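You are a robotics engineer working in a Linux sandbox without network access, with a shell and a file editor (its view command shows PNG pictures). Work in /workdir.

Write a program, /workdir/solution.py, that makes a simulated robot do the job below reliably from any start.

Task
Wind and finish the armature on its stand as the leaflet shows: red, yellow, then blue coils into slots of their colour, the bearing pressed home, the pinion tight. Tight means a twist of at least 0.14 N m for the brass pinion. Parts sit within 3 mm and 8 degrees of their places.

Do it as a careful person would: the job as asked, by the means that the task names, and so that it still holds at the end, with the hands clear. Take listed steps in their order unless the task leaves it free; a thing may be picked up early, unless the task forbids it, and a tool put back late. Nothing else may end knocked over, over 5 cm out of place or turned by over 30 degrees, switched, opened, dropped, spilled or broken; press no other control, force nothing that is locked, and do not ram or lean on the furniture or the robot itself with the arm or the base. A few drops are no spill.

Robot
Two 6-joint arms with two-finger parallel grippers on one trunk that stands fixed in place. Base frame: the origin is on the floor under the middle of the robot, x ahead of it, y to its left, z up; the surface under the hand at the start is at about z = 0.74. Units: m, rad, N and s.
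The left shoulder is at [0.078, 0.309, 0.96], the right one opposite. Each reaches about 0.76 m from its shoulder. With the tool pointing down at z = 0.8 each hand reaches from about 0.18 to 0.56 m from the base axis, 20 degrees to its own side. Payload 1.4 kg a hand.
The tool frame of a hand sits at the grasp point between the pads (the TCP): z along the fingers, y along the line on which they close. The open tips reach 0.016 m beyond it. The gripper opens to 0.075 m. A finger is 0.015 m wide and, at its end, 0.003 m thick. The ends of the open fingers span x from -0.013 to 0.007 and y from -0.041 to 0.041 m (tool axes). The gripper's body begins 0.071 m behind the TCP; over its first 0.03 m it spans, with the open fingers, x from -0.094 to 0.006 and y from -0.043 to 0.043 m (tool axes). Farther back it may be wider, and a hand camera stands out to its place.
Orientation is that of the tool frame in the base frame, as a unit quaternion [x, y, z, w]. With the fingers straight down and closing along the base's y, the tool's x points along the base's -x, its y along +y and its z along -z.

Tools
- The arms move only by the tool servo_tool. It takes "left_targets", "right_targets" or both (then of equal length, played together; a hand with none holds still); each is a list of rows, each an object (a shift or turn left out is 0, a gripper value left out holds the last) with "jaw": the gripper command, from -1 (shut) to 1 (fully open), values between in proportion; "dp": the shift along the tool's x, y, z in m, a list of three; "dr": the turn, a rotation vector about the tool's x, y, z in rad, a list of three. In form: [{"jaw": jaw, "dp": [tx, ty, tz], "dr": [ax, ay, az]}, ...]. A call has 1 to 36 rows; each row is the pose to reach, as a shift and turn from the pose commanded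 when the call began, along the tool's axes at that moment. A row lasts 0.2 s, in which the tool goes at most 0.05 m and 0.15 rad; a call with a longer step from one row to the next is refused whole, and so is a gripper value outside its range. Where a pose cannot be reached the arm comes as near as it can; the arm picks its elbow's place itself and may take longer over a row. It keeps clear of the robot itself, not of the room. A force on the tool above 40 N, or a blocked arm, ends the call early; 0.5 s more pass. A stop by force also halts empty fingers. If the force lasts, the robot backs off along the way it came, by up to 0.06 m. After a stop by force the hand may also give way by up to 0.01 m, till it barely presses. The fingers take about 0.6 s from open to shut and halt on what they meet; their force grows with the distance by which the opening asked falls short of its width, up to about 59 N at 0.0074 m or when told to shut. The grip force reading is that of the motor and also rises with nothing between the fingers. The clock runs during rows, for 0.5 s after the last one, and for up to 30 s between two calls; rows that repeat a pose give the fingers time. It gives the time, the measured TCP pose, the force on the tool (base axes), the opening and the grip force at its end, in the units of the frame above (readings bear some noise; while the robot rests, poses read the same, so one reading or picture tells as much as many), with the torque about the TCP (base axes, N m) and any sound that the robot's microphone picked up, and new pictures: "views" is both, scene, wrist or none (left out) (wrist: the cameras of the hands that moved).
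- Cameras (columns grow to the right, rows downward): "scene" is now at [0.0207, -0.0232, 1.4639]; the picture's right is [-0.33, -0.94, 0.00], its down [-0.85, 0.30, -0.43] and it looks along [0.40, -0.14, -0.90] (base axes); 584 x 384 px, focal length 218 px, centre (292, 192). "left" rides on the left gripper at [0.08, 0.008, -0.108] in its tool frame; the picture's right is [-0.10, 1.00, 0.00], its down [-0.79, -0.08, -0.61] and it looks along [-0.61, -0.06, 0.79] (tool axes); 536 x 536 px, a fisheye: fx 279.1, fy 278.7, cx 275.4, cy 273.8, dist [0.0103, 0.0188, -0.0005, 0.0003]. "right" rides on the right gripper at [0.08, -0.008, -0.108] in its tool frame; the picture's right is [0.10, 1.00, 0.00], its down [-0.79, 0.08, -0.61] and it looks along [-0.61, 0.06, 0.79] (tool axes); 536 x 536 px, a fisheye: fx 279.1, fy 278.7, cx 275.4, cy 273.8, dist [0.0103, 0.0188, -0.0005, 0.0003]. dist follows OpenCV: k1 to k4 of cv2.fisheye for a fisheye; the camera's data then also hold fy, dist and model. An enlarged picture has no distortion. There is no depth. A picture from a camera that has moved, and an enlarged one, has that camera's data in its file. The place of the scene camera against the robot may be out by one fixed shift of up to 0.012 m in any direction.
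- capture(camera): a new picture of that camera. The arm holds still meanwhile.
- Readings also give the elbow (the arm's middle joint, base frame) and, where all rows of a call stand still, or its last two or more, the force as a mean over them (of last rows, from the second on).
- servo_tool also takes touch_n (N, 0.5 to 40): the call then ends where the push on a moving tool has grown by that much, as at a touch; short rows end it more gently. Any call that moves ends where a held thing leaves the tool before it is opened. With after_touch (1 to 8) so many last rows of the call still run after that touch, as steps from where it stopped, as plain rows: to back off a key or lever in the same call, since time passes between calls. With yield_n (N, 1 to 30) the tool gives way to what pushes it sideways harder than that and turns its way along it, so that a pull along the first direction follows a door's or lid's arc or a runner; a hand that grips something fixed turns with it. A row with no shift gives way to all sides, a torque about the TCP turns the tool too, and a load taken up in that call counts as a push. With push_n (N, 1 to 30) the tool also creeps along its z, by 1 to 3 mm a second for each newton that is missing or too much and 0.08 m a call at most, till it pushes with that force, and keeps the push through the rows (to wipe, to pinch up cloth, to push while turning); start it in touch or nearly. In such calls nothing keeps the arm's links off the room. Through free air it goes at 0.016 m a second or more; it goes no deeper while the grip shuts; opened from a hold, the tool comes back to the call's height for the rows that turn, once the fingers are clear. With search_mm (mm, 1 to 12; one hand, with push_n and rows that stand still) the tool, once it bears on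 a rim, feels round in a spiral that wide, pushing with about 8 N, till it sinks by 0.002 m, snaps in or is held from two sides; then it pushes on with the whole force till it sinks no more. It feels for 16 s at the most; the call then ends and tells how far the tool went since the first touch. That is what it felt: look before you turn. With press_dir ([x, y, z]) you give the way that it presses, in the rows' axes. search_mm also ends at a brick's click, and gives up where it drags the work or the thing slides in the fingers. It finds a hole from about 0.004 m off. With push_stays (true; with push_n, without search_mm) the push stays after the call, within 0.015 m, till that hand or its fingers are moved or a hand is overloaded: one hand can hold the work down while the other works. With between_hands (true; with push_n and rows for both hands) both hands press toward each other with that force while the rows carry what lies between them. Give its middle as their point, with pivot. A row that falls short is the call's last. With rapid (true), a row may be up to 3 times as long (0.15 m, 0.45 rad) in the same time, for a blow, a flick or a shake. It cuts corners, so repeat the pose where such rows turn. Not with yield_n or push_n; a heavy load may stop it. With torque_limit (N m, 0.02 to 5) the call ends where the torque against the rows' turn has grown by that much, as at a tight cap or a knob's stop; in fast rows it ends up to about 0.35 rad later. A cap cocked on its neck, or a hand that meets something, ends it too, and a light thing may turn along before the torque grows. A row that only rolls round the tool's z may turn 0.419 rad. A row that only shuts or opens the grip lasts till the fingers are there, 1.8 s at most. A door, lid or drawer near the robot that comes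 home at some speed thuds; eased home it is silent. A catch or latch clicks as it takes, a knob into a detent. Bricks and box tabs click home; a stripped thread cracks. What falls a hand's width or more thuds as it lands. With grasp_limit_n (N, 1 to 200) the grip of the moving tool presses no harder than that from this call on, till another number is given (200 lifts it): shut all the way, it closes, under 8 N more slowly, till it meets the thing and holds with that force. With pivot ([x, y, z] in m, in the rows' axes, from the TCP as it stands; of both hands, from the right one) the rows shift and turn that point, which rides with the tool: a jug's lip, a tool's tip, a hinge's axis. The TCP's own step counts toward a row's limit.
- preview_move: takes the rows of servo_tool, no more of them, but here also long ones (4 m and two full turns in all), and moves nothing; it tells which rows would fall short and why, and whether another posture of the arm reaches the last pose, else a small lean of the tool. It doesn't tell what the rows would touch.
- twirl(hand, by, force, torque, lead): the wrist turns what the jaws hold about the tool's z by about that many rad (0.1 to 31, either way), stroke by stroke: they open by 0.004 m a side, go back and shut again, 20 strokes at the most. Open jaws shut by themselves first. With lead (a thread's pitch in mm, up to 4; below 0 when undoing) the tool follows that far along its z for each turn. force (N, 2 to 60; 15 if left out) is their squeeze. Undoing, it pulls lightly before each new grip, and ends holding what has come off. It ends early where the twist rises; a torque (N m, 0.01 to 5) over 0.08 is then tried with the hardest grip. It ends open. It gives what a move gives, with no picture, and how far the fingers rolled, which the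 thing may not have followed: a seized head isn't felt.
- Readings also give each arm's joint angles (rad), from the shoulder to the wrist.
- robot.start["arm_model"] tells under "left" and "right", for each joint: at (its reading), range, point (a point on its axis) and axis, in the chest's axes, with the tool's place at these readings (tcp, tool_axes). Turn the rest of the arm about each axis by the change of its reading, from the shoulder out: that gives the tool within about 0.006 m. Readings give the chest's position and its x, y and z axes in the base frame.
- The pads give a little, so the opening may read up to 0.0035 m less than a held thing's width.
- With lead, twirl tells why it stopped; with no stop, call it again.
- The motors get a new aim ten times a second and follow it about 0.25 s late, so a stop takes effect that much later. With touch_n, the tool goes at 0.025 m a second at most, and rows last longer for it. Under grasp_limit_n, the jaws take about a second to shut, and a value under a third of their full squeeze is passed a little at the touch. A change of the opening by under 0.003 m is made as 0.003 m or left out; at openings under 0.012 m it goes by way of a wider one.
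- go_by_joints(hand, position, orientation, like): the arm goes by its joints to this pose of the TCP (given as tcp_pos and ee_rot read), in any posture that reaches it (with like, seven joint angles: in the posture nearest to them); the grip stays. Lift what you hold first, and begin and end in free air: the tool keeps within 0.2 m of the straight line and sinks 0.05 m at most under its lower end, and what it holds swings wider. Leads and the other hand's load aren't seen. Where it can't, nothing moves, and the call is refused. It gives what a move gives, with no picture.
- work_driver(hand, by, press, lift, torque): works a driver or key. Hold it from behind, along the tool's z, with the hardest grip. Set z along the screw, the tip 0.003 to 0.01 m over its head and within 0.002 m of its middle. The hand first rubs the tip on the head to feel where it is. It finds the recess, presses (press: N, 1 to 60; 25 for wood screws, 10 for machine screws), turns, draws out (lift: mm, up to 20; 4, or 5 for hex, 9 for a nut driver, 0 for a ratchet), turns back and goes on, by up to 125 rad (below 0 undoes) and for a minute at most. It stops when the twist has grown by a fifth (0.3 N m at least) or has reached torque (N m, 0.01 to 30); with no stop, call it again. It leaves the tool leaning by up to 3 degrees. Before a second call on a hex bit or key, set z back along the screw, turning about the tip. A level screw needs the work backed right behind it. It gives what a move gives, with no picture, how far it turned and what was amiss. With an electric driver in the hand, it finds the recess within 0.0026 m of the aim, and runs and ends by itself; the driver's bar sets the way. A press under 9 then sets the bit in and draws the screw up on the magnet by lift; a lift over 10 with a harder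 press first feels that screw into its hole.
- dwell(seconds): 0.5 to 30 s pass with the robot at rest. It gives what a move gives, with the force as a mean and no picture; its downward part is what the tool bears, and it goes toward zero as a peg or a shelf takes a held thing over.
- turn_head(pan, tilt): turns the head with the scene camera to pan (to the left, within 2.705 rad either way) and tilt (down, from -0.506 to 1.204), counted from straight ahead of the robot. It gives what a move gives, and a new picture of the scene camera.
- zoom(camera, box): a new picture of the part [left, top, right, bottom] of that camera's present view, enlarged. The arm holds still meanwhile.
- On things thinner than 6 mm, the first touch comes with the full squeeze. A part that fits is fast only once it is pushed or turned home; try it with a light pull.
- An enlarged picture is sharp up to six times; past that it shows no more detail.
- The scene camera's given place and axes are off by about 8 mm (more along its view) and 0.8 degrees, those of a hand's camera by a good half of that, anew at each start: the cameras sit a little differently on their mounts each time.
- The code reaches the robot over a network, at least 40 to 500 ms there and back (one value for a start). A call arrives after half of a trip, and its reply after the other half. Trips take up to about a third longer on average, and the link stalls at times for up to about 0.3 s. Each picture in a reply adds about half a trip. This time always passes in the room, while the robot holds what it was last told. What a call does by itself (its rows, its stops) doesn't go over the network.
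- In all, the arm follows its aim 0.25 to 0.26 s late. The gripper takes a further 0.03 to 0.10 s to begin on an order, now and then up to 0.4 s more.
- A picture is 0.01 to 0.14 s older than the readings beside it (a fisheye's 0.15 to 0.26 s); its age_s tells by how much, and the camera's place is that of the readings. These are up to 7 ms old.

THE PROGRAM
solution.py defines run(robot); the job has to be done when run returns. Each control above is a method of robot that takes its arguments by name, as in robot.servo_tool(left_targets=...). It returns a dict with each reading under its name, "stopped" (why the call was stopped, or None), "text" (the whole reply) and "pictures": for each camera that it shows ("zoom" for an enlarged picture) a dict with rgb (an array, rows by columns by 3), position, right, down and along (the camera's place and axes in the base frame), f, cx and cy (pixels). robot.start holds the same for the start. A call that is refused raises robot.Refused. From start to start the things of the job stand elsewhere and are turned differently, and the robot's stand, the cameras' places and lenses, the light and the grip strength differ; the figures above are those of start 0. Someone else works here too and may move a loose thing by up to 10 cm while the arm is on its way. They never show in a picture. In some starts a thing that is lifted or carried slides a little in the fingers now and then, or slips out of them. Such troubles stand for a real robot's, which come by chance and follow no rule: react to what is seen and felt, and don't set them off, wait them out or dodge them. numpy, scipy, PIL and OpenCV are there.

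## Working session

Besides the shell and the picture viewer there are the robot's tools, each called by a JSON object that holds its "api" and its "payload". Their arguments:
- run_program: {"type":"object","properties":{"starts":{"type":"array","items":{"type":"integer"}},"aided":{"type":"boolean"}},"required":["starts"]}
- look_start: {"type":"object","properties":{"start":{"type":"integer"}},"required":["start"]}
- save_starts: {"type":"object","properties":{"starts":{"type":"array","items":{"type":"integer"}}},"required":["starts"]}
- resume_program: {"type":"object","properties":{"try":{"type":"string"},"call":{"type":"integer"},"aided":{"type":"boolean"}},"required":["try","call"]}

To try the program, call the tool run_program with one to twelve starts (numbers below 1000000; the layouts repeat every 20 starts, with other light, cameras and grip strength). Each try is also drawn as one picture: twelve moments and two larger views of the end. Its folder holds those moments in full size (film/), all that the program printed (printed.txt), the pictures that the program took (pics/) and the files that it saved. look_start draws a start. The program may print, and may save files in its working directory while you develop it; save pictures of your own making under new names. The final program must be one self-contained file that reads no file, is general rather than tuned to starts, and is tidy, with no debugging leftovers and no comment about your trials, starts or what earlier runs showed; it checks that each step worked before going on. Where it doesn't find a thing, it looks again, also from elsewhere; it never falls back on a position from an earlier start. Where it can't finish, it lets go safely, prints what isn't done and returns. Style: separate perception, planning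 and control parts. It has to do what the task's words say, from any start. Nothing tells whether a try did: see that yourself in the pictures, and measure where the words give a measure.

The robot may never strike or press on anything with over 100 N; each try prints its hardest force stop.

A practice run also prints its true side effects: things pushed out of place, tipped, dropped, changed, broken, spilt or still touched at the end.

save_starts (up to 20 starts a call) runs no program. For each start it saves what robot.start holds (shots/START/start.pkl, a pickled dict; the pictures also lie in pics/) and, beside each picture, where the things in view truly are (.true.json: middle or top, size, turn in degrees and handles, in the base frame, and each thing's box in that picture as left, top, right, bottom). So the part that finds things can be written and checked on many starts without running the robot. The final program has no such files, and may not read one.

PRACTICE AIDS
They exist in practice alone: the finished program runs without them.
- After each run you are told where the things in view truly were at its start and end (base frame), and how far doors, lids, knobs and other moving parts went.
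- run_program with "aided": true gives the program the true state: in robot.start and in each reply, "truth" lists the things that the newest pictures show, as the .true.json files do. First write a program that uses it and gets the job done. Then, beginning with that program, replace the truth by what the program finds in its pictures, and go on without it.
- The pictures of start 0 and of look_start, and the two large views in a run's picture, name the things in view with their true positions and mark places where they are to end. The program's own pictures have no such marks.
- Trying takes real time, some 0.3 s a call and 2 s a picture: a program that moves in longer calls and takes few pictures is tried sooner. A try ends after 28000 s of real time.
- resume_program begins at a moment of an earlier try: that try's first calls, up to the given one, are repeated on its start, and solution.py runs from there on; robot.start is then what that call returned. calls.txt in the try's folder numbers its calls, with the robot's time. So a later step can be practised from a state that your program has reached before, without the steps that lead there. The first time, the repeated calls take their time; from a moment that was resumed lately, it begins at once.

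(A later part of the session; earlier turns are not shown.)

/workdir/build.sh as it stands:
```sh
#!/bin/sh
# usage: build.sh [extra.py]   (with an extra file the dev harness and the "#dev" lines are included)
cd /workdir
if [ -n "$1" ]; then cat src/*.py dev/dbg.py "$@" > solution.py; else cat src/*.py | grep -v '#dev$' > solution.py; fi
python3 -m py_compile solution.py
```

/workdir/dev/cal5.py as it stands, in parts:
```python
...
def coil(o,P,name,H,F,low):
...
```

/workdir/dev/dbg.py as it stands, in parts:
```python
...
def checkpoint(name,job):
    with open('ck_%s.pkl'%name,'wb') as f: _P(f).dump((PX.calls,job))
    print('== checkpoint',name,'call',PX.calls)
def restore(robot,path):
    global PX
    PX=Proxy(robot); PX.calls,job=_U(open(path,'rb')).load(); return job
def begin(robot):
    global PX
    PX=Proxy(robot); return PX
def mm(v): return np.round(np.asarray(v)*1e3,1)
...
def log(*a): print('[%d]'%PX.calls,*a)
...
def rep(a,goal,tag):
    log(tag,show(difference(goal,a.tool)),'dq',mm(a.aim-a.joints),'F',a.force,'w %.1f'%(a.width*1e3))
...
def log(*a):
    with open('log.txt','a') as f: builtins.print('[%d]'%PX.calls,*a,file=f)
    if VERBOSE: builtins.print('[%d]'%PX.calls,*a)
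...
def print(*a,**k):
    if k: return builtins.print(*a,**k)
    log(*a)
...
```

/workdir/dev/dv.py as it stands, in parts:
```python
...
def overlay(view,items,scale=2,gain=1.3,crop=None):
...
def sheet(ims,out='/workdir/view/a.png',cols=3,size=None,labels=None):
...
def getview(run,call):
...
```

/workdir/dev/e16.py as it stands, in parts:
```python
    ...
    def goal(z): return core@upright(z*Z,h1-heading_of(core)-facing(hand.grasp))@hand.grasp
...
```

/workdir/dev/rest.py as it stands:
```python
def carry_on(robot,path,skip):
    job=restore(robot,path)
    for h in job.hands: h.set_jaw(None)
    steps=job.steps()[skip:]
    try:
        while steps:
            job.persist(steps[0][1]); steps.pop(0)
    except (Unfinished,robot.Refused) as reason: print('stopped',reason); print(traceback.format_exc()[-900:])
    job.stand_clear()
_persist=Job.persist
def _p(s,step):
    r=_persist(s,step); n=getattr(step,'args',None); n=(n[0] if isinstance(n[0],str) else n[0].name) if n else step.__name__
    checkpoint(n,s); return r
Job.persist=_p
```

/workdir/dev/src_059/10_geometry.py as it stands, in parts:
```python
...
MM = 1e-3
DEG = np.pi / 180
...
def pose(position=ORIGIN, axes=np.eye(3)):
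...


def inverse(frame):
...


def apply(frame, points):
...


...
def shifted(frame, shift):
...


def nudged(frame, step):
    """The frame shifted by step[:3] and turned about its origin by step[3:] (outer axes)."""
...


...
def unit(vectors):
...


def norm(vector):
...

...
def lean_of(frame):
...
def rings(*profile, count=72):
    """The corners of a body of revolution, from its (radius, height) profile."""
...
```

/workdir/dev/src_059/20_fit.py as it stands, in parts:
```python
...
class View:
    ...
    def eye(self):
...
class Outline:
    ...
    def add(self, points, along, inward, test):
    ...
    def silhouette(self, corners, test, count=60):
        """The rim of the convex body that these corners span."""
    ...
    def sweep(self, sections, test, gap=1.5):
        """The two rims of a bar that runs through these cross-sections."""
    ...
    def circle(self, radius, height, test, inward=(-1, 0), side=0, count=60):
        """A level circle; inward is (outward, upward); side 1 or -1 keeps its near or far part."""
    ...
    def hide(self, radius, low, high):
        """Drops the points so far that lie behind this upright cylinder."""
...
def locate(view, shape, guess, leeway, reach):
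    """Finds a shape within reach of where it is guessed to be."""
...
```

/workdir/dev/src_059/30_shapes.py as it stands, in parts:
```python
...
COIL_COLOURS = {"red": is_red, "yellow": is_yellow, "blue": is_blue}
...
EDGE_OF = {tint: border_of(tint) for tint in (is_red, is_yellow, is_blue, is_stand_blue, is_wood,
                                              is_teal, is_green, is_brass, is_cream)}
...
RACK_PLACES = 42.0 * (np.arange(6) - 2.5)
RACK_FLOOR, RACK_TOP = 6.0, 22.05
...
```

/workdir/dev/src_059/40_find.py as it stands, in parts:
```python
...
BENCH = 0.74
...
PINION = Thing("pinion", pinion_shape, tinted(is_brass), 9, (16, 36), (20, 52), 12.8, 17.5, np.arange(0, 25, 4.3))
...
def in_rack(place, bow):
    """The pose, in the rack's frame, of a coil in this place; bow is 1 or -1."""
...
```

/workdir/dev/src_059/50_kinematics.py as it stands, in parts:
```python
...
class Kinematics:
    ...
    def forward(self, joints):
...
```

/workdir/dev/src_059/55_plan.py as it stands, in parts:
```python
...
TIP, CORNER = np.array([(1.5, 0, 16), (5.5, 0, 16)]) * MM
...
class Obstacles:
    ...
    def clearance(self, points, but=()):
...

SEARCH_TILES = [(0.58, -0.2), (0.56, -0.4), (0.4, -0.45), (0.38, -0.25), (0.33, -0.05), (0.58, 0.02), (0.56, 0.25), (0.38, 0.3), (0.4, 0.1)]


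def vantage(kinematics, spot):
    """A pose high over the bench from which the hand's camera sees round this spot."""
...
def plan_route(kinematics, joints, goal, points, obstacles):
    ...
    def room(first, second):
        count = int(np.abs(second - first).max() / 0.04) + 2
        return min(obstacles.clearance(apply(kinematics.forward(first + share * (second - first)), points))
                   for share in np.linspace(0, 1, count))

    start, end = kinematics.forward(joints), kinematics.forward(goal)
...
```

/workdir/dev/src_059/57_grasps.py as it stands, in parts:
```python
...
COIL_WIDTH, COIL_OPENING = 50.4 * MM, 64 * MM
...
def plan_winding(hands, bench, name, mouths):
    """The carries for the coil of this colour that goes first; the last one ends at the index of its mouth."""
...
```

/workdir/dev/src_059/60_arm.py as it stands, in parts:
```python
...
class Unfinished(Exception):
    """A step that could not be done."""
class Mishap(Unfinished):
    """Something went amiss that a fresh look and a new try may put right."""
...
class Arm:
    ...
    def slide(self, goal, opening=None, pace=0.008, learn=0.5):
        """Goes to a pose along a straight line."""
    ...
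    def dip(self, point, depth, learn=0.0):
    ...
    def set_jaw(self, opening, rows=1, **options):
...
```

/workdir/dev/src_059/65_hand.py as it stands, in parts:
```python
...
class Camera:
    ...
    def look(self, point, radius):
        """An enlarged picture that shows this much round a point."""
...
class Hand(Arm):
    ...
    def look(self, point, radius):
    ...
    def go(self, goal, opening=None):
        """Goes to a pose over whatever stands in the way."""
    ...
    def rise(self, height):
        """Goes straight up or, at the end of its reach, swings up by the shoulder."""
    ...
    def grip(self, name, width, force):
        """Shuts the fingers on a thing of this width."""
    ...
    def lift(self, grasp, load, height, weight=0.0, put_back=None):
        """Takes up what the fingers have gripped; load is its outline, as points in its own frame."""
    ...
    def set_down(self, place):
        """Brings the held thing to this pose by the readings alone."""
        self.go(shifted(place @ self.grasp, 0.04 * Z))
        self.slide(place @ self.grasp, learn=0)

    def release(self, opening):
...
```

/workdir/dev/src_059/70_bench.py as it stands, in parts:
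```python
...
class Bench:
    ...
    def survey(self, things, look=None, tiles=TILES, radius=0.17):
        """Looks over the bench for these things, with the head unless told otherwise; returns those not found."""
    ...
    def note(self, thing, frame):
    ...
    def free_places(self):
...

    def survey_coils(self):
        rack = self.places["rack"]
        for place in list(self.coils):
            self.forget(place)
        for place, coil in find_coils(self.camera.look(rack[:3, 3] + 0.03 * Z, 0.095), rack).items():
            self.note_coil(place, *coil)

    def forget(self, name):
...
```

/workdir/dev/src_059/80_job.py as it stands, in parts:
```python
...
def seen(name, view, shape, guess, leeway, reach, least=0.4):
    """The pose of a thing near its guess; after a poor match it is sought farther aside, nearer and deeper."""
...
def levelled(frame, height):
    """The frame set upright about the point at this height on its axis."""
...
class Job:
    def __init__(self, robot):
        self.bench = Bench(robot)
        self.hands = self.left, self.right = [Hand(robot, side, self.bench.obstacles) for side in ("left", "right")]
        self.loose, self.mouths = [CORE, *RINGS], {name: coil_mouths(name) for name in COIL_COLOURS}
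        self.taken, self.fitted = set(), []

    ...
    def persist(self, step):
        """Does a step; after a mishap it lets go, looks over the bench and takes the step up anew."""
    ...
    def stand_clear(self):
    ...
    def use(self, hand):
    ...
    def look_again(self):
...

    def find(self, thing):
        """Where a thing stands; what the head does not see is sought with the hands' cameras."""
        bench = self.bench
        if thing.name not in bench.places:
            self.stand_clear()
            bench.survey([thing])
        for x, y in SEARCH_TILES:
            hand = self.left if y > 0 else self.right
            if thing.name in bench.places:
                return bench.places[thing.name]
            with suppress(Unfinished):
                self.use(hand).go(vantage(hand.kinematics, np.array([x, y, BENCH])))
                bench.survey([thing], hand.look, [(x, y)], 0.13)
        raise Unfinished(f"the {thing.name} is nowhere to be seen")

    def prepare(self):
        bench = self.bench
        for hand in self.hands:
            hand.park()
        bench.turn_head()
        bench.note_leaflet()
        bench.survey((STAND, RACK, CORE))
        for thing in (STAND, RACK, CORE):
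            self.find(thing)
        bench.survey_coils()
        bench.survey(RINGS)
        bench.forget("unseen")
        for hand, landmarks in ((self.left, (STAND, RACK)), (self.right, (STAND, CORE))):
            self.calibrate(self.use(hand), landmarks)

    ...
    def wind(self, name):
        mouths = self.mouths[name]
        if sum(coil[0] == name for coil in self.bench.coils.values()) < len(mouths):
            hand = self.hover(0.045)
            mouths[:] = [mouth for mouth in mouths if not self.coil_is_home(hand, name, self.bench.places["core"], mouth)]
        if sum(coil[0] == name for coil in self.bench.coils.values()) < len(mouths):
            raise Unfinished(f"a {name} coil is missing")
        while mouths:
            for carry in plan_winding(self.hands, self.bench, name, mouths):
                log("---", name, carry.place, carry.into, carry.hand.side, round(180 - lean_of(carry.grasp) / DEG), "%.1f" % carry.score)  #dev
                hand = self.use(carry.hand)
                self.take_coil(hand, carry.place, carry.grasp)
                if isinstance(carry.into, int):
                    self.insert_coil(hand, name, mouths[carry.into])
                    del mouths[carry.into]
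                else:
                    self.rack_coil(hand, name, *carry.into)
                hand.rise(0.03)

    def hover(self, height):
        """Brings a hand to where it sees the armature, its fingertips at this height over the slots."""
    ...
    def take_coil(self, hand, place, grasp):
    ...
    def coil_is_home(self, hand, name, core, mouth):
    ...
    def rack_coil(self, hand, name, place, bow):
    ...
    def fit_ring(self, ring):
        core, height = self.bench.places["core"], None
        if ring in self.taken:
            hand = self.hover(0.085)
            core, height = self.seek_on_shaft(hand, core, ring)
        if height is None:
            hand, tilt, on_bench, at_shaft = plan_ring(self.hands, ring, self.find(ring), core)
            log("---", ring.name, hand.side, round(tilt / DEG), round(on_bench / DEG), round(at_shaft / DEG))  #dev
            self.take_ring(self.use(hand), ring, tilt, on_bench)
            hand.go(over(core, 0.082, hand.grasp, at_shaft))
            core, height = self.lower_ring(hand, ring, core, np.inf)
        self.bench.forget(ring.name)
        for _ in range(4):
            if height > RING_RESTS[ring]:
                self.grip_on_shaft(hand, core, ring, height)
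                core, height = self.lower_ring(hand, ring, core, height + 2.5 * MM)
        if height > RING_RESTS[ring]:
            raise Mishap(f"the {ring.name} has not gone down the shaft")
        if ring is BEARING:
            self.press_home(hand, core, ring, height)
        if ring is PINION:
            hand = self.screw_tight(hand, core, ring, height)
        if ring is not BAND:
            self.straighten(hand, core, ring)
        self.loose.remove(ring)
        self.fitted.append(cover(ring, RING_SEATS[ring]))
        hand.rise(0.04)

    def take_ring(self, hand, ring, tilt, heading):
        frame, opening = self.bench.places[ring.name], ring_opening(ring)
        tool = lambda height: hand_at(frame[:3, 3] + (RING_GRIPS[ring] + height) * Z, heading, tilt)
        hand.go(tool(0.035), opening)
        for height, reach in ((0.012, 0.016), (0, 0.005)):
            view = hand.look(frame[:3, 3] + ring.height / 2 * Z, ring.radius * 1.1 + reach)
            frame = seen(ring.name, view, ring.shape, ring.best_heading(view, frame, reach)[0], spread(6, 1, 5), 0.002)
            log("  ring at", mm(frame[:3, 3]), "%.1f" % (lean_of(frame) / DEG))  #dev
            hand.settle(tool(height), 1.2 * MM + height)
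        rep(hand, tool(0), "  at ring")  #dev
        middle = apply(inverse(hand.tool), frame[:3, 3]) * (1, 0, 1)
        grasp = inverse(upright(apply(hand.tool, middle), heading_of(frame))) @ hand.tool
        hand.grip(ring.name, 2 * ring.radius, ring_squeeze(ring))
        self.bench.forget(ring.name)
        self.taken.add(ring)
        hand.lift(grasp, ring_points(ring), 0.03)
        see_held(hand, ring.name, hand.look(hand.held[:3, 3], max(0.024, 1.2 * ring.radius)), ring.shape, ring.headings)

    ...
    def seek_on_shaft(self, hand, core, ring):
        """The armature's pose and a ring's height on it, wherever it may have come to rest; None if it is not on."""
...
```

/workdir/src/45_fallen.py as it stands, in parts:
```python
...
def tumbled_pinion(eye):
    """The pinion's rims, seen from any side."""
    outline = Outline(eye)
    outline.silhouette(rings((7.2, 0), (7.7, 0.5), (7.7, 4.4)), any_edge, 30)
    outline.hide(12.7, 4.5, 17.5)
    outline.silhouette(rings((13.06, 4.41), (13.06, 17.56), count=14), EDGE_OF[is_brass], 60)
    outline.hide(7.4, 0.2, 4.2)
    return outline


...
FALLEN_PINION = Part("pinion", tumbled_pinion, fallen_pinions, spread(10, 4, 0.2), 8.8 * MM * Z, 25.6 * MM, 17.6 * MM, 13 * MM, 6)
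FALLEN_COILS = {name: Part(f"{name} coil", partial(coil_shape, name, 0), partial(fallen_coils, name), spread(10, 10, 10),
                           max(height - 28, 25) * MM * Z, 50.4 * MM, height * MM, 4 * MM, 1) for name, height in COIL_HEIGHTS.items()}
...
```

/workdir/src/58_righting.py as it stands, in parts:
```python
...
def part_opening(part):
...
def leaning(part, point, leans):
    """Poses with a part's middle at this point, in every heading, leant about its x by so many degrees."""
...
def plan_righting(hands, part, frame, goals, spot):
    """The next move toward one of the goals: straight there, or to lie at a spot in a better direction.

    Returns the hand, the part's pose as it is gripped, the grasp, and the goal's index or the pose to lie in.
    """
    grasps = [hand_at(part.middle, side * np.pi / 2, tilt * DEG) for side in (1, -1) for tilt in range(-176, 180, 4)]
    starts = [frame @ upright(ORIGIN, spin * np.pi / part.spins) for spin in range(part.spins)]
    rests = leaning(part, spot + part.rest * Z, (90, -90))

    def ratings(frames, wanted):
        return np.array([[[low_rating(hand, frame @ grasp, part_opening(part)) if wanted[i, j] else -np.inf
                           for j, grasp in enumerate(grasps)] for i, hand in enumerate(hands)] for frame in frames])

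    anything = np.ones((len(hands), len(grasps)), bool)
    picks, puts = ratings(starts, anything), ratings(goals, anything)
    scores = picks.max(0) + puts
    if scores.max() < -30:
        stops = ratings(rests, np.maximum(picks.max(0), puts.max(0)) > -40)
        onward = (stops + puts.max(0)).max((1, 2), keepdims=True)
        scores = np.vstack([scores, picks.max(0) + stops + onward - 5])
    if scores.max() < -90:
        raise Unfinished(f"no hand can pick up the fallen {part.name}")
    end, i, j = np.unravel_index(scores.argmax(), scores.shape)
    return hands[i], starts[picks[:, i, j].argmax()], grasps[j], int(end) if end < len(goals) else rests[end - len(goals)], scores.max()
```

```bash
cd /workdir && python3 - <<'E'
p='src/58_righting.py'; s=open(p).read()
s=s.replace("onward = (stops + puts.max(0)).max((1, 2), keepdims=True)","onward = (stops + puts.max(0)).max((1, 2), initial=-45, keepdims=True)")
s=s.replace("""    if scores.max() < -90:
        raise Unfinished(f"no hand can pick up the fallen {part.name}")
    end, i, j = np.unravel_index(scores.argmax(), scores.shape)
    return hands[i], starts[picks[:, i, j].argmax()], grasps[j], int(end) if end < len(goals) else rests[end - len(goals)], scores.max()
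""","""    if scores.max() < -110:
        raise Unfinished(f"no hand can pick up the fallen {part.name}")
    end, i, j = np.unravel_index(scores.argmax(), scores.shape)
    log("--- right", part.name, hands[i].side, "grasp", (j % 89) * 4 - 176, "end", end, len(goals), "%.1f" % scores.max())  #dev
    return hands[i], starts[picks[:, i, j].argmax()], grasps[j], [*goals, *rests][end], end
""")
s=s.replace("Returns the hand, the part's pose as it is gripped, the grasp, and the goal's index or the pose to lie in.","Returns the hand, the part's pose as it is gripped, the grasp, the pose to end in, and its index if it is a goal.")
s=s.replace("[*goals, *rests][end], end\n","[*goals, *rests][end], end if end < len(goals) else None\n")
open(p,'w').write(s)

p='src/55_plan.py'; s=open(p).read()
s=s.replace('''SEARCH_TILES = [(0.58, -0.2), (0.56, -0.4), (0.4, -0.45), (0.38, -0.25), (0.33, -0.05), (0.58, 0.02), (0.56, 0.25), (0.38, 0.3), (0.4, 0.1)]
''','''SEARCH_TILES = [np.array([x, y, BENCH]) for x in (0.28, 0.42, 0.57) for y in (-0.5, -0.34, -0.18, -0.02, 0.14, 0.3)]
''')
s=s.replace('''        return min(obstacles.clearance(apply(kinematics.forward(first + share * (second - first)), points))
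                   for share in np.linspace(0, 1, count))
''','''        swept = [apply(kinematics.forward(first + share * (second - first)), points) for share in np.linspace(0, 1, count)]
        return min(min(obstacles.clearance(moved), moved[:, 2].min() - BENCH) for moved in swept)
''')
open(p,'w').write(s)

p='src/65_hand.py'; s=open(p).read()
s=s.replace('''        """Brings the held thing to this pose by the readings alone."""
        self.go(shifted(place @ self.grasp, 0.04 * Z))
        self.slide(place @ self.grasp, learn=0)
''','''        """Brings the held thing to this pose by the readings alone, and lets it bear lightly on what is there."""
        self.go(shifted(place @ self.grasp, 0.05 * Z))
        self.slide(place @ self.grasp, learn=0)
        self.dip(apply(self.tool, TIP), 4 * MM)
''')
open(p,'w').write(s)

p='src/70_bench.py'; s=open(p).read()
s=s.replace('''    def survey_coils(self):
''','''    def is_racked(self, point):
        """Whether this point lies within a coil that stands in the rack."""
        x, y, z = apply(inverse(self.places["rack"]), point) / MM
        return abs(x) < 8 and z > RACK_TOP and any(abs(y - RACK_PLACES[place]) < 7 for place in self.coils)

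    def free_spot(self):
        """A place on the bench with room to lay something down, if possible one that both hands reach."""
        spots = [np.array([0.35, y, BENCH]) for y in (0.04, 0.14, -0.25, -0.4)]
        return max(spots, key=lambda spot: min(self.obstacles.clearance(spot[None]), 0.06))

    def survey_coils(self):
''')
open(p,'w').write(s)

p='src/80_job.py'; s=open(p).read()
s=s.replace('self.taken, self.fitted = set(), []','self.taken, self.fitted = {}, []')
a=s.index('    def find(self, thing):'); b=s.index('    def prepare(self):')
s=s[:a]+'''    def sweep(self, near):
        """Brings a hand's camera over one tile of the bench after another, the nearest to this point first."""
        for tile in sorted(SEARCH_TILES, key=lambda tile: norm(tile - near)):
            hand = self.left if tile[1] > 0 else self.right
            with suppress(Unfinished):
                self.use(hand).go(vantage(hand.kinematics, tile), hand.OPEN)
                yield hand, tile

    def find(self, thing):
        """Where a thing stands; what the head does not see is sought with the hands' cameras."""
        bench = self.bench
        if thing.name not in bench.places:
            self.stand_clear()
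            if bench.survey([thing]) and all(bench.survey([thing], hand.look, [tile[:2]], 0.13) for hand, tile in self.sweep(0.5 * X)):
                raise Unfinished(f"the {thing.name} is nowhere to be seen")
        return bench.places[thing.name]

    def find_fallen(self, part, near):
        for hand, tile in self.sweep(near):
            for rough in part.guesses(hand.look(tile, 0.13)):
                close = hand.look(apply(rough[0], part.middle), 0.03 + 0.6 * part.height)
                for fit in (best_fit(close, part, guesses) for guesses in part.guesses(close)):
                    log("  fallen?", "%.2f" % fit.share, mm(apply(fit.pose, part.middle)), fit.pose[:3, 2], fit.pose[:3, 0])  #dev
                    if fit.share > 0.45 and not self.bench.is_racked(apply(fit.pose, part.middle)):
                        return fit.pose
        raise Unfinished(f"the fallen {part.name} is nowhere to be seen")

    def fetch(self, part, frame, goals):
        """Takes up a fallen part; returns the hand, the pose that it is to bring it to, and its index among the goals."""
        hand, frame, grasp, end, index = plan_righting(self.hands, part, frame, goals, self.bench.free_spot())
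        self.use(hand).go(shifted(frame @ grasp, 0.05 * Z), part_opening(part))
        for height in (0.02, 0):
            view = hand.look(apply(frame, part.middle), 0.018 + 0.6 * part.height)
            frame = seen(part.name, view, part.shape, frame, part.leeway / 2, 0.01, 0.3)
            log("  fallen at", mm(apply(frame, part.middle)), frame[:3, 2], frame[:3, 0])  #dev
            hand.slide(shifted(frame @ grasp, height * Z))
        rep(hand, frame @ grasp, "  at fallen")  #dev
        hand.dip(apply(hand.tool, TIP), (hand.tool - frame @ grasp)[2, 3] + 4 * MM)
        hand.grip(part.name, part.width, 25)
        rep(hand, frame @ grasp, "  gripped")  #dev
        hand.lift(inverse(frame) @ hand.tool, rings((part.width / 2, 0), (part.width / 2, part.height), count=2), 0.06)
        return hand, end, index

    def lay_down(self, hand, part, place):
        hand.set_down(place)
        rep(hand, place @ hand.grasp, "  laid")  #dev
        hand.release(part_opening(part))
        hand.rise(0.05)

    def rack_fallen(self, name):
        """Finds a coil that has fallen and stands it in the rack again."""
        part, place = FALLEN_COILS[name], self.bench.places["rack"]
        stations = list(product(self.bench.free_places(), (1, -1)))
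        goals = [place @ in_rack(*station) for station in stations]
        for _ in range(4):
            hand, place, index = self.fetch(part, self.find_fallen(part, place[:3, 3]), goals)
            if index is not None:
                self.rack_coil(hand, name, *stations[index])
                self.stand_clear()
                return self.bench.survey_coils()
            self.lay_down(hand, part, place)
        raise Mishap(f"the fallen {part.name} does not come upright")

    def stand_up(self, ring, part):
        """Finds a ring that has fallen and, if it has tumbled, stands it on the bench again."""
        goals, place = leaning(part, self.bench.free_spot() + part.middle, (-15, 0, 15)), self.taken[ring]
        self.bench.forget(ring.name)
        for _ in range(4):
            frame = self.find_fallen(part, place[:3, 3])
            if lean_of(frame) < 20 * DEG:
                return self.bench.note(ring, levelled(frame, part.middle[2]))
            hand, place, _ = self.fetch(part, frame, goals)
            self.lay_down(hand, part, place)
        raise Mishap(f"the fallen {part.name} does not come upright")

'''+s[b:]
s=s.replace('''        mouths = self.mouths[name]
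        if sum(coil[0] == name for coil in self.bench.coils.values()) < len(mouths):
            hand = self.hover(0.045)
            mouths[:] = [mouth for mouth in mouths if not self.coil_is_home(hand, name, self.bench.places["core"], mouth)]
        if sum(coil[0] == name for coil in self.bench.coils.values()) < len(mouths):
            raise Unfinished(f"a {name} coil is missing")
''','''        mouths = self.mouths[name]
        lacking = lambda: len(mouths) - sum(coil[0] == name for coil in self.bench.coils.values())
        if lacking() > 0:
            hand = self.hover(0.045)
            mouths[:] = [mouth for mouth in mouths if not self.coil_is_home(hand, name, self.bench.places["core"], mouth)]
        for _ in range(lacking()):
            self.rack_fallen(name)
        if lacking() > 0:
            raise Mishap(f"a {name} coil is missing from the rack")
''')
s=s.replace('''            core, height = self.seek_on_shaft(hand, core, ring)
        if height is None:
            hand, tilt,''','''            core, height = self.seek_on_shaft(hand, core, ring)
            if height is None and ring is PINION:
                self.stand_up(ring, FALLEN_PINION)
        if height is None:
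            hand, tilt,''')
s=s.replace('        self.taken.add(ring)\n','        self.taken[ring] = frame\n')
open(p,'w').write(s)
E
cat > dev/e41.py <<'E'
VERBOSE=True
def run(robot):
    job=restore(robot,'/workdir/runs/060_start50/ck_dropped.pkl')
    job.taken={r:pose(np.array([0.448,-0.438,BENCH])) for r in job.taken}
    for h in job.hands: h.set_jaw(None)
    try:
        job.look_again()
        job.persist(partial(job.fit_ring,PINION))
    except Exception as e: print(traceback.format_exc()[-900:])
    job.stand_clear()
E
./build.sh dev/rest.py dev/e41.py
```

```text
(no output)
```

{"api": "resume_program", "payload": {"try": "060_start50", "call": 491}}

```text
start 50: the program ran to its end; ended at 1132 s after 114 calls; force stops 0; side effects: none; picture: runs/061_start50/film.png
truly, at the start (base frame, m): unwound core middle [0.53, -0.26, 0.828], turned -70.0 degrees; red sleeved coil middle [0.495, 0.038, 0.768], turned 0.0 degrees; red sleeved coil middle [0.495, 0.08, 0.768], turned 0.0 degrees; yellow sleeved coil middle [0.495, 0.122, 0.772], turned 0.0 degrees; yellow sleeved coil middle [0.495, 0.164, 0.772], turned 0.0 degrees; blue sleeved coil middle [0.495, 0.206, 0.776], turned 0.0 degrees; blue sleeved coil middle [0.495, 0.248, 0.776], turned 0.0 degrees; binding band middle [0.58, -0.379, 0.746], turned -107.0 degrees; shaft collar middle [0.339, -0.178, 0.744], turned -84.0 degrees; cooling fan middle [0.345, -0.312, 0.745], turned -93.0 degrees; ball bearing middle [0.451, -0.388, 0.744], turned -116.0 degrees; brass pinion middle [0.459, -0.444, 0.749], turned -66.0 degrees
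truly, at the end (base frame, m): unwound core middle [0.455, -0.1, 0.832], turned -90.0 degrees; binding band middle [0.455, -0.1, 0.852], turned -71.0 degrees; cooling fan middle [0.455, -0.1, 0.887], turned -63.0 degrees; ball bearing middle [0.455, -0.1, 0.897], turned -102.0 degrees; brass pinion middle [0.449, -0.43, 0.753], turned -146.0 degrees
523] --- right pinion right grasp -48 end 8 36 -2.0
[525] trying again: the pinion is not seen where it should be
[531]   found pinion [ 436.7 -418.4  740. ] 0.53 0.38
[534]   on shaft 0.16 [-2.1  0.5 52.8] core [-1.3  0.4  0.4] [0.1 0.2 0.1]
[536]   on shaft 0.17 [-2.5  0.5 54.1] core [-1.3  0.3  0.4] [0.1 0.2 0.1]
[540]   fallen? 0.54 [ 440.5 -423.7  746. ] [-0.61  0.78  0.12] [-0.79 -0.61 -0.01]
[540] --- right pinion right grasp -48 end 8 36 -1.9
[542]   fallen at [ 437.8 -422.6  752.5] [-0.58  0.81  0.1 ] [-0.81 -0.58 -0.  ]
[544] trying again: the pinion is not seen where it should be
[550]   found pinion [ 438.  -416.8  740. ] 0.55 0.36
[553]   on shaft 0.19 [-3.  -0.7 52.2] core [-1.  -0.2  0.9] [0.1 0.2 0. ]
[555]   on shaft 0.14 [-2.3  0.4 54.1] core [-0.9 -0.2  0.9] [0.1 0.2 0. ]
[559]   fallen? 0.55 [ 440.  -423.7  746.1] [-0.61  0.78  0.12] [-0.79 -0.61 -0.01]
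[559] --- right pinion right grasp -48 end 8 36 -2.0
[561]   fallen at [ 438.3 -423.6  752.1] [-0.58  0.81  0.12] [-0.82 -0.58 -0.  ]
[563] trying again: the pinion is not seen where it should be
[569]   found pinion [ 438.5 -417.3  740. ] 0.54 0.31
[572]   on shaft 0.17 [-2.1 -0.3 50.7] core [-1.6  0.3  0.3] [0.1 0.2 0.2]
[574]   on shaft 0.14 [-3.1 -0.  53.8] core [-1.7  0.2  0.2] [0.1 0.2 0.2]
[578]   fallen? 0.55 [ 440.5 -424.1  746.5] [-0.61  0.79  0.12] [-0.79 -0.61 -0.01]
[578] --- right pinion right grasp -48 end 8 36 -2.0
[580] trying again: the pinion is not seen where it should be
[586]   found pinion [ 438.3 -417.2  740. ] 0.53 0.38
[589]   on shaft 0.17 [-2.4  0.4 51.5] core [-1.7  0.1  0.3] [0.1 0.2 0.1]
[591]   on shaft 0.19 [-2.8 -0.2 55.1] core [-1.7  0.1  0.3] [0.1 0.2 0.1]
[595]   fallen? 0.54 [ 440.7 -423.7  746.8] [-0.61  0.78  0.12] [-0.79 -0.61 -0.01]
[595] --- right pinion right grasp -48 end 8 36 -2.0
[597]   fallen at [ 437.9 -423.2  752.1] [-0.57  0.81  0.11] [-0.82 -0.58 -0.  ]
[599] trying again: the pinion is not seen where it should be
[605]   found pinion [ 437.9 -416.7  740. ] 0.56 0.38
[605] Traceback (most recent call last):
  File "solution.py", line 2369, in run
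    job.persist(partial(job.fit_ring,PINION))
    ~~~~~~~~~~~^^^^^^^^^^^^^^^^^^^^^^^^^^^^^^
  File "solution.py", line 2359, in _p
    r=_persist(s,step); n=getattr(step,'args',None); n=(n[0] if isinstance(n[0],str) else n[0].name) if n else step.__name__
  File "solution.py", line 1803, in persist
    raise Unfinished("it went amiss too often")
<run_path>.Unfinished: it went amiss too often
```

```bash
cd /workdir && grep -n "pinion" runs/061_start50/fits/log.txt | grep tumbled | head -12 | cut -c1-150; ls runs/061_start50/fits | grep tumbl | head; cat > dev/t.py <<'E'
exec(open('/workdir/dev/dv.py').read())
import glob
fs=sorted(glob.glob('/workdir/runs/061_start50/fits/*tumbled*.jpg'))[:4]
sheet([np.clip(getview('061_start50',540).rgb*1.2,0,255).astype(np.uint8)]+[cv2.imread(f)[...,::-1] for f in fs],cols=3,size=450,labels=[540]+[f[-20:] for f in fs])
E
python3 dev/t.py
```

```text
506_tumbled_.jpg
506_tumbled_.pkl
508_tumbled_.jpg
508_tumbled_.pkl
525_tumbled_.jpg
525_tumbled_.pkl
542_tumbled_.jpg
542_tumbled_.pkl
544_tumbled_.jpg
544_tumbled_.pkl
```

View /workdir/view/a.png

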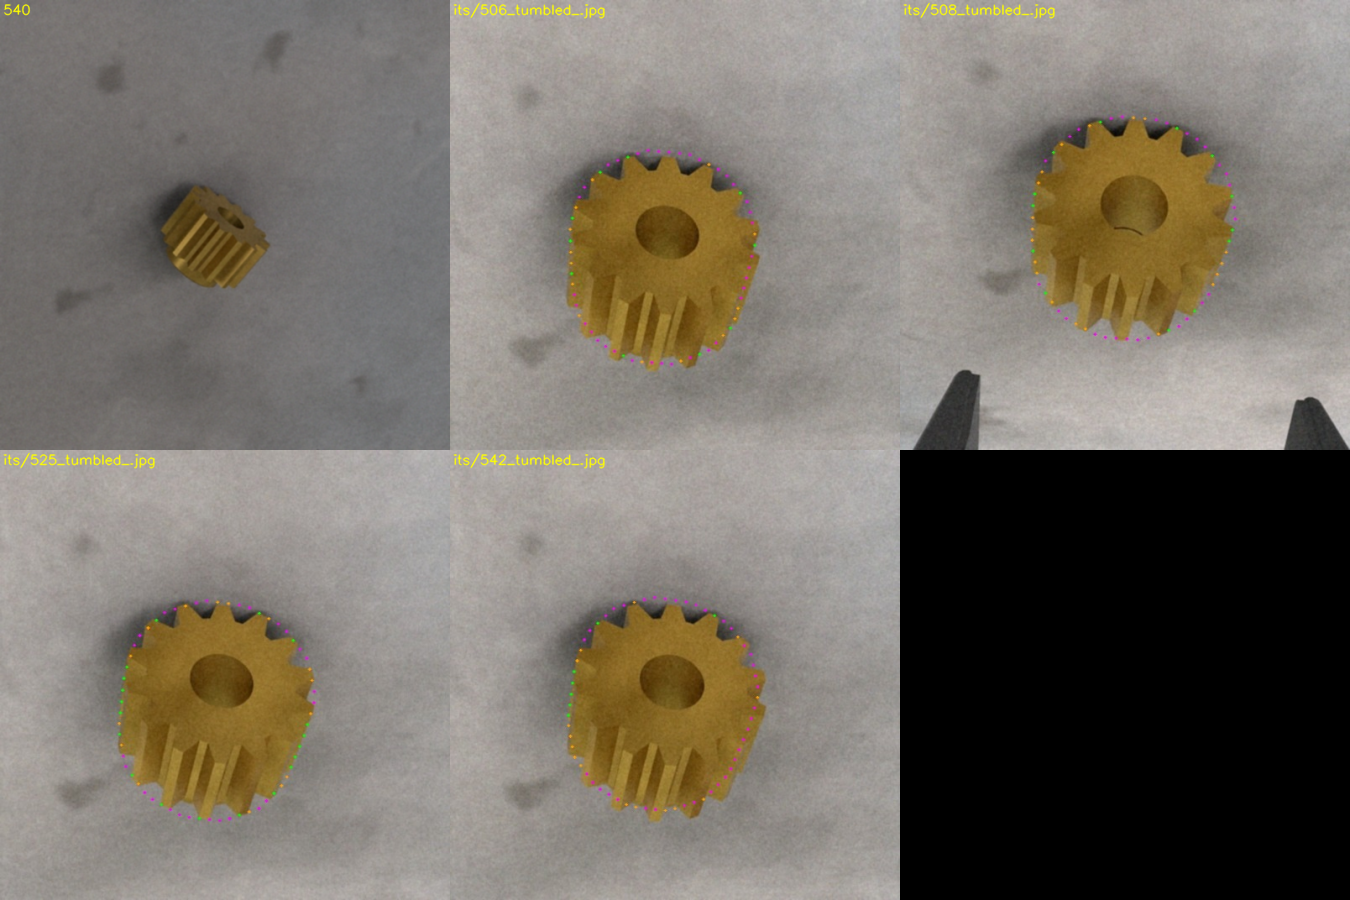

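```bash
cd /workdir && python3 - <<'E'
p='src/45_fallen.py'; s=open(p).read()
s=s.replace('''    outline.silhouette(rings((13.06, 4.41), (13.06, 17.56), count=14), EDGE_OF[is_brass], 60)
    outline.hide(7.4, 0.2, 4.2)
''','''    outline.silhouette(rings((13.0, 4.41), (13.0, 17.56)), EDGE_OF[is_brass], 60)
    outline.hide(7.4, 0.2, 4.2)
    if abs(unit(eye)[2]) > 0.45:
        outline.circle(*((4.36, 17.56) if eye[2] > 0 else (4.8, 0)), any_edge, count=40)
''')
open(p,'w').write(s)
E
cat > dev/t.py <<'E'
exec(open('/workdir/dev/dv.py').read())
ims=[]; part=FALLEN_PINION
for run,cs in (('060_start50',[493,494,497,500,504]),('061_start50',[539,540,506,508,525,542,544])):
  for c in cs:
    v=getview(run,c)
    for g in (list(fallen_pinions(v)) if c in (493,494,497,500,539,540) else [None]):
        if g: f=f0=best_fit(v,part,g)
        else: f=locate(v,tumbled_pinion,f0.pose,part.leeway/2,0.01)
        print(c,'   best %.2f'%f.share,apply(f.pose,8.8*MM*Z),f.pose[:3,2],f.pose[:3,0])
        ims.append(overlay(v,[(tumbled_pinion,f.pose)],2,1.2,30))
sheet(ims,cols=6,size=250)
E
python3 dev/t.py
```

```text
493    best 0.77 [ 0.445 -0.457  0.747] [-0.373 -0.928 -0.005] [ 0.928 -0.373 -0.   ]
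494    best 0.64 [ 0.44  -0.456  0.752] [-0.383 -0.924  0.011] [ 0.924 -0.383  0.   ]
497    best 0.72 [ 0.439 -0.454  0.753] [-0.425 -0.904  0.048] [ 0.905 -0.426  0.005]
500    best 0.67 [ 0.441 -0.455  0.755] [-0.4   -0.914  0.062] [ 0.916 -0.401 -0.004]
504    best 0.41 [ 0.443 -0.455  0.752] [-0.386 -0.922  0.027] [ 0.923 -0.386 -0.004]
539    best 0.74 [ 0.44  -0.423  0.747] [-0.555  0.832 -0.02 ] [-0.832 -0.555  0.001]
540    best 0.52 [ 0.44  -0.424  0.747] [-0.605  0.79   0.105] [-0.794 -0.607 -0.007]
506    best 0.64 [ 0.438 -0.424  0.752] [-0.564  0.826  0.003] [-0.826 -0.564 -0.004]
508    best 0.53 [ 0.439 -0.424  0.752] [-0.574  0.819  0.023] [-0.819 -0.574 -0.004]
525    best 0.65 [ 0.438 -0.424  0.752] [-0.563  0.826 -0.001] [-0.826 -0.563 -0.004]
542    best 0.66 [ 0.438 -0.423  0.752] [-0.564  0.826 -0.   ] [-0.826 -0.564 -0.004]
544    best 0.43 [ 0.439 -0.423  0.751] [-0.585  0.809  0.061] [-0.81  -0.586 -0.005]
```

View /workdir/view/a.png

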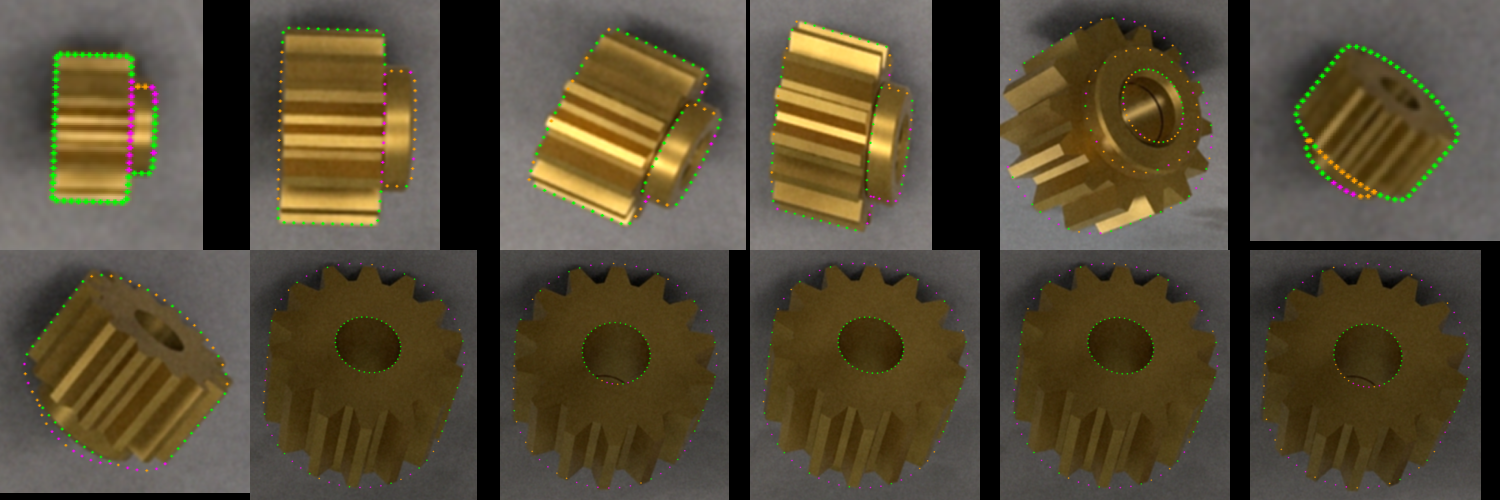

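```bash
cd /workdir && sed -i 's/0.03 + 0.6 \* part.height/0.065/; s/0.018 + 0.6 \* part.height/0.05/' src/80_job.py && cat > dev/e41.py <<'E'
VERBOSE=False
def run(robot):
    job=restore(robot,'/workdir/runs/060_start50/ck_dropped.pkl')
    job.taken={r:pose(np.array([0.448,-0.438,BENCH])) for r in job.taken}
    for h in job.hands: h.set_jaw(None)
    try:
        job.look_again()
        job.persist(partial(job.fit_ring,PINION))
    except Exception as e: print(traceback.format_exc()[-900:])
    job.stand_clear()
E
./build.sh dev/rest.py dev/e41.py
```

```text
(no output)
```

{"api": "resume_program", "payload": {"try": "060_start50", "call": 491}}

```text
start 50: the program ran to its end; ended at 1294 s after 184 calls; force stops 0; side effects: none; picture: runs/062_start50/film.png
truly, at the start (base frame, m): unwound core middle [0.53, -0.26, 0.828], turned -70.0 degrees; red sleeved coil middle [0.495, 0.038, 0.768], turned 0.0 degrees; red sleeved coil middle [0.495, 0.08, 0.768], turned 0.0 degrees; yellow sleeved coil middle [0.495, 0.122, 0.772], turned 0.0 degrees; yellow sleeved coil middle [0.495, 0.164, 0.772], turned 0.0 degrees; blue sleeved coil middle [0.495, 0.206, 0.776], turned 0.0 degrees; blue sleeved coil middle [0.495, 0.248, 0.776], turned 0.0 degrees; binding band middle [0.58, -0.379, 0.746], turned -107.0 degrees; shaft collar middle [0.339, -0.178, 0.744], turned -84.0 degrees; cooling fan middle [0.345, -0.312, 0.745], turned -93.0 degrees; ball bearing middle [0.451, -0.388, 0.744], turned -116.0 degrees; brass pinion middle [0.459, -0.444, 0.749], turned -66.0 degrees
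truly, at the end (base frame, m): unwound core middle [0.454, -0.1, 0.833], turned -92.0 degrees; binding band middle [0.455, -0.1, 0.852], turned -74.0 degrees; cooling fan middle [0.454, -0.1, 0.887], turned -65.0 degrees; ball bearing middle [0.454, -0.1, 0.897], turned -104.0 degrees; brass pinion middle [0.454, -0.1, 0.91], turned 118.0 degrees
[531]    [531] STOPPED stopped in row 8 (right hand): the held thing left the tool; the commanded pose is now the measured one
[531] trying again: stopped in row 8 (right hand): the held thing left the tool; the commanded pose is now the measured one
```

```bash
cd /workdir && grep -v "twist\|on core\|in hand" runs/062_start50/log.txt | head -40 | cut -c1-170
```

```text
[495]   found pinion [ 437.8 -416.9  740. ] 0.55 0.36
[498]   on shaft 0.10 [-0.3  1.7 54.5] core [-1.2  0.6  0.7] [0.2 0.2 0.1]
[500]   on shaft 0.14 [-2.3  0.6 56.1] core [-1.1  0.6  0.6] [0.1 0.2 0.1]
[504]   fallen? 0.54 [ 439.5 -423.9  747.5] [-0.6   0.79  0.1 ] [-0.8  -0.61 -0.01]
[504] --- right pinion right grasp -48 end 8 36 -2.0
[506]   fallen at [ 438.2 -423.4  751.7] [-0.57  0.82  0.01] [-0.82 -0.57 -0.  ]
[508]   fallen at [ 438.7 -423.4  751.7] [-0.56  0.83  0.  ] [-0.83 -0.56 -0.  ]
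[509]   at fallen [-1.9  1.4 -1.7] [0.5 0.1 0.3] dq [-0.3 -2.3  9.6 -7.8 -6.7  2.4] F [0.1 0.2 0.3] w 40.8
[511]   gripped [1.  1.5 3.5] [ 0.3 -0.6  0.4] dq [ 2.2 -0.9  3.9 -5.   0.4  3.5] F [ 0.4 -0.6  0. ] w 24.3
[517]   laid [-5.9  2.6 -2.5] [1.5 1.6 0.1] dq [  1.1  -1.3   7.   -5.2 -17.3   3.5] F [-1.6 -2.   1.9] w 24.3
[522]   fallen? 0.75 [355.6  41.3 745.5] [ 0.   -0.01  1.  ] [ 1.  0. -0.]
[522] --- pinion right 20 48 27
[524]   ring at [354.9  40.6 740.6] 0.6
[526]   ring at [354.6  41.1 741. ] 0.6
[527]   at ring [-3.6 -0.2 -0.3] [0.1 0.2 0.2] dq [  7.  -14.4  20.9  -9.5  -6.6   5.1] F [-0.8 -1.8 -0.6] w 45.0
[531]    [531] STOPPED stopped in row 8 (right hand): the held thing left the tool; the commanded pose is now the measured one
[531] trying again: stopped in row 8 (right hand): the held thing left the tool; the commanded pose is now the measured one
[538]   found pinion [374.3  42.8 740. ] 0.85 0.99
[541]   on shaft 0.14 [-2.8  0.1 51.8] core [-1.3 -0.1  0.5] [ 0.1  0.2 -0.1]
[543]   on shaft 0.15 [-2.4  1.9 52.9] core [-1.3 -0.1  0.5] [ 0.1  0.2 -0. ]
[546]   fallen? 0.70 [372.4  46.1 748. ] [ 0.   -0.01  1.  ] [ 1.  0. -0.]
[546] --- pinion right 20 46 27
[548]   ring at [373.1  46.9 740.9] 0.6
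[550]   ring at [373.2  47.  741.2] 0.6
[551]   at ring [0.4 0.3 0.3] [-0.1  0.  -0.1] dq [ 3.7 -1.2 -1.5  4.3  2.7  5.2] F [-0.9 -0.5 -0.9] w 45.0
[570]   dipped [-0.3 -0.2 63.2] gap -3.4 lean [ 0.39 -0.12]
[574]   on shaft 0.91 [-0.  -0.1 60.1] core [-1.2  0.4  0.1] [ 0.1  0.4 -0. ]
[578]   on shaft 0.94 [ 0.1 -0.2 59.9] core [-1.7  0.5  0.8] [ 0.2  0.3 -0. ]
[578]   tip off [-1.5  1.7 -0.1]
[590]   on shaft 0.86 [-0.   0.  59.3] core [-2.4  0.5  0.6] [ 0.2  0.1 -2.1]
[590]   tip off [-2.6  3.7  0.8]
[600]   on shaft 0.89 [ 0.  -0.  58.7] core [-1.5 -0.3  0.8] [ 0.2  0.  -2.1]
[600]   tip off [-4.8  2.2 -0.9]
[609]   on shaft 0.89 [ 0.2 -0.2 58. ] core [-1.9 -0.   0.9] [ 0.2  0.  -2.3]
[609]   tip off [-3.2  1.3  0.2]
[620]   on shaft 0.89 [ 0.4 -0.  57.9] core [-1.4 -0.6  0.9] [ 0.3  0.  -2. ]
[620]   tip off [-1.1  1.2  1. ]
[630]   on shaft 0.89 [ 0.2 -0.2 56.9] core [-1.6 -0.4  0.6] [ 0.2  0.1 -2. ]
[630]   tip off [-2.2 -0.   1.7]
[639]   on shaft 0.93 [-0.  -0.1 56.2] core [-1.7 -0.5  0.7] [ 0.3 -0.1 -2.2]
```

```bash
cd /workdir && awk '/^\[52[7-9]\]|^\[53[01]\]/{p=1} /^\[532\]/{p=0} p' runs/062_start50/replies.txt | grep -i "^\[\|right_tcp\|right_width\|right_finger\|clock\|stopped\|heard" | cut -c1-170; grep "^\[5[23][0-9]\]" runs/062_start50/log.txt | grep "in hand"
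```

```text
[527] servo_tool {'right_targets': 6}
clock: 943.0
right_tcp_pos: [0.3603, 0.0339, 0.7673]
right_width: 0.045
right_finger_force: 0.2
[528] servo_tool {'right_targets': 3, 'grasp_limit_n': 35}
clock: 945.1
right_tcp_pos: [0.3604, 0.0339, 0.7674]
right_width: 0.0238
right_finger_force: 30.6
[529] servo_tool {'right_targets': 9}
clock: 947.6
right_tcp_pos: [0.3601, 0.0316, 0.792]
right_width: 0.0238
right_finger_force: 30.5
[530] zoom {'camera': 'right', 'box': [238, 187, 330, 279]}
[531] servo_tool {'right_targets': 19}
clock: 951.0
right_tcp_pos: [0.3661, 0.0363, 0.9278]
right_width: 0.0155
right_finger_force: 0.0
stopped in row 8 (right hand): the held thing left the tool; the commanded pose is now the measured one
[530]   in hand 0.90 [-0.3 -0.  -0.1] [ 0.9  0.6 23.8]
```

```bash
cd /workdir && cp -r src dev/src_062 && cat > dev/e42.py <<'E'
def let_fall(job,name,mode,rng):
    b=job.bench; c=plan_winding(job.hands,b,name,job.mouths[name])[0]; hand=job.use(c.hand); job.take_coil(hand,c.place,c.grasp)
    if mode==0: hand.slide(nudged(hand.tool,np.r_[rng.uniform(-7,7,2)*MM,0,0,0,rng.uniform(-12,12)*DEG]))
    elif mode==1:
        hand.rise(0.06); p=hand.tool[:3,3]; hand.go(pose(np.r_[p[0]-rng.uniform(0.03,0.1),p[1]-rng.uniform(0,0.06),0.87],hand.tool[:3,:3]))
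    else:
        hand.rise(rng.uniform(0.01,0.05))
    hand.release(COIL_OPENING); print('DROPPED',name,mode,mm(hand.tool[:3,3]))
    job.stand_clear(); job.look_again(); checkpoint('dropped_'+name,job)
def run(robot):
    job=Job(begin(robot)); rng=np.random.default_rng(int(abs(robot.start['left_tcp_pos'][0])*1e4)); m=int(rng.integers(3))
    try:
        job.persist(job.prepare); job.persist(job.mount_core)
        for k,name in enumerate(COIL_COLOURS):
            let_fall(job,name,(m+k)%3,rng)
            job.persist(partial(job.wind,name))
    except Exception as e: print(traceback.format_exc()[-500:])
    job.stand_clear()
E
./build.sh dev/rest.py dev/e42.py
```

```text
(no output)
```

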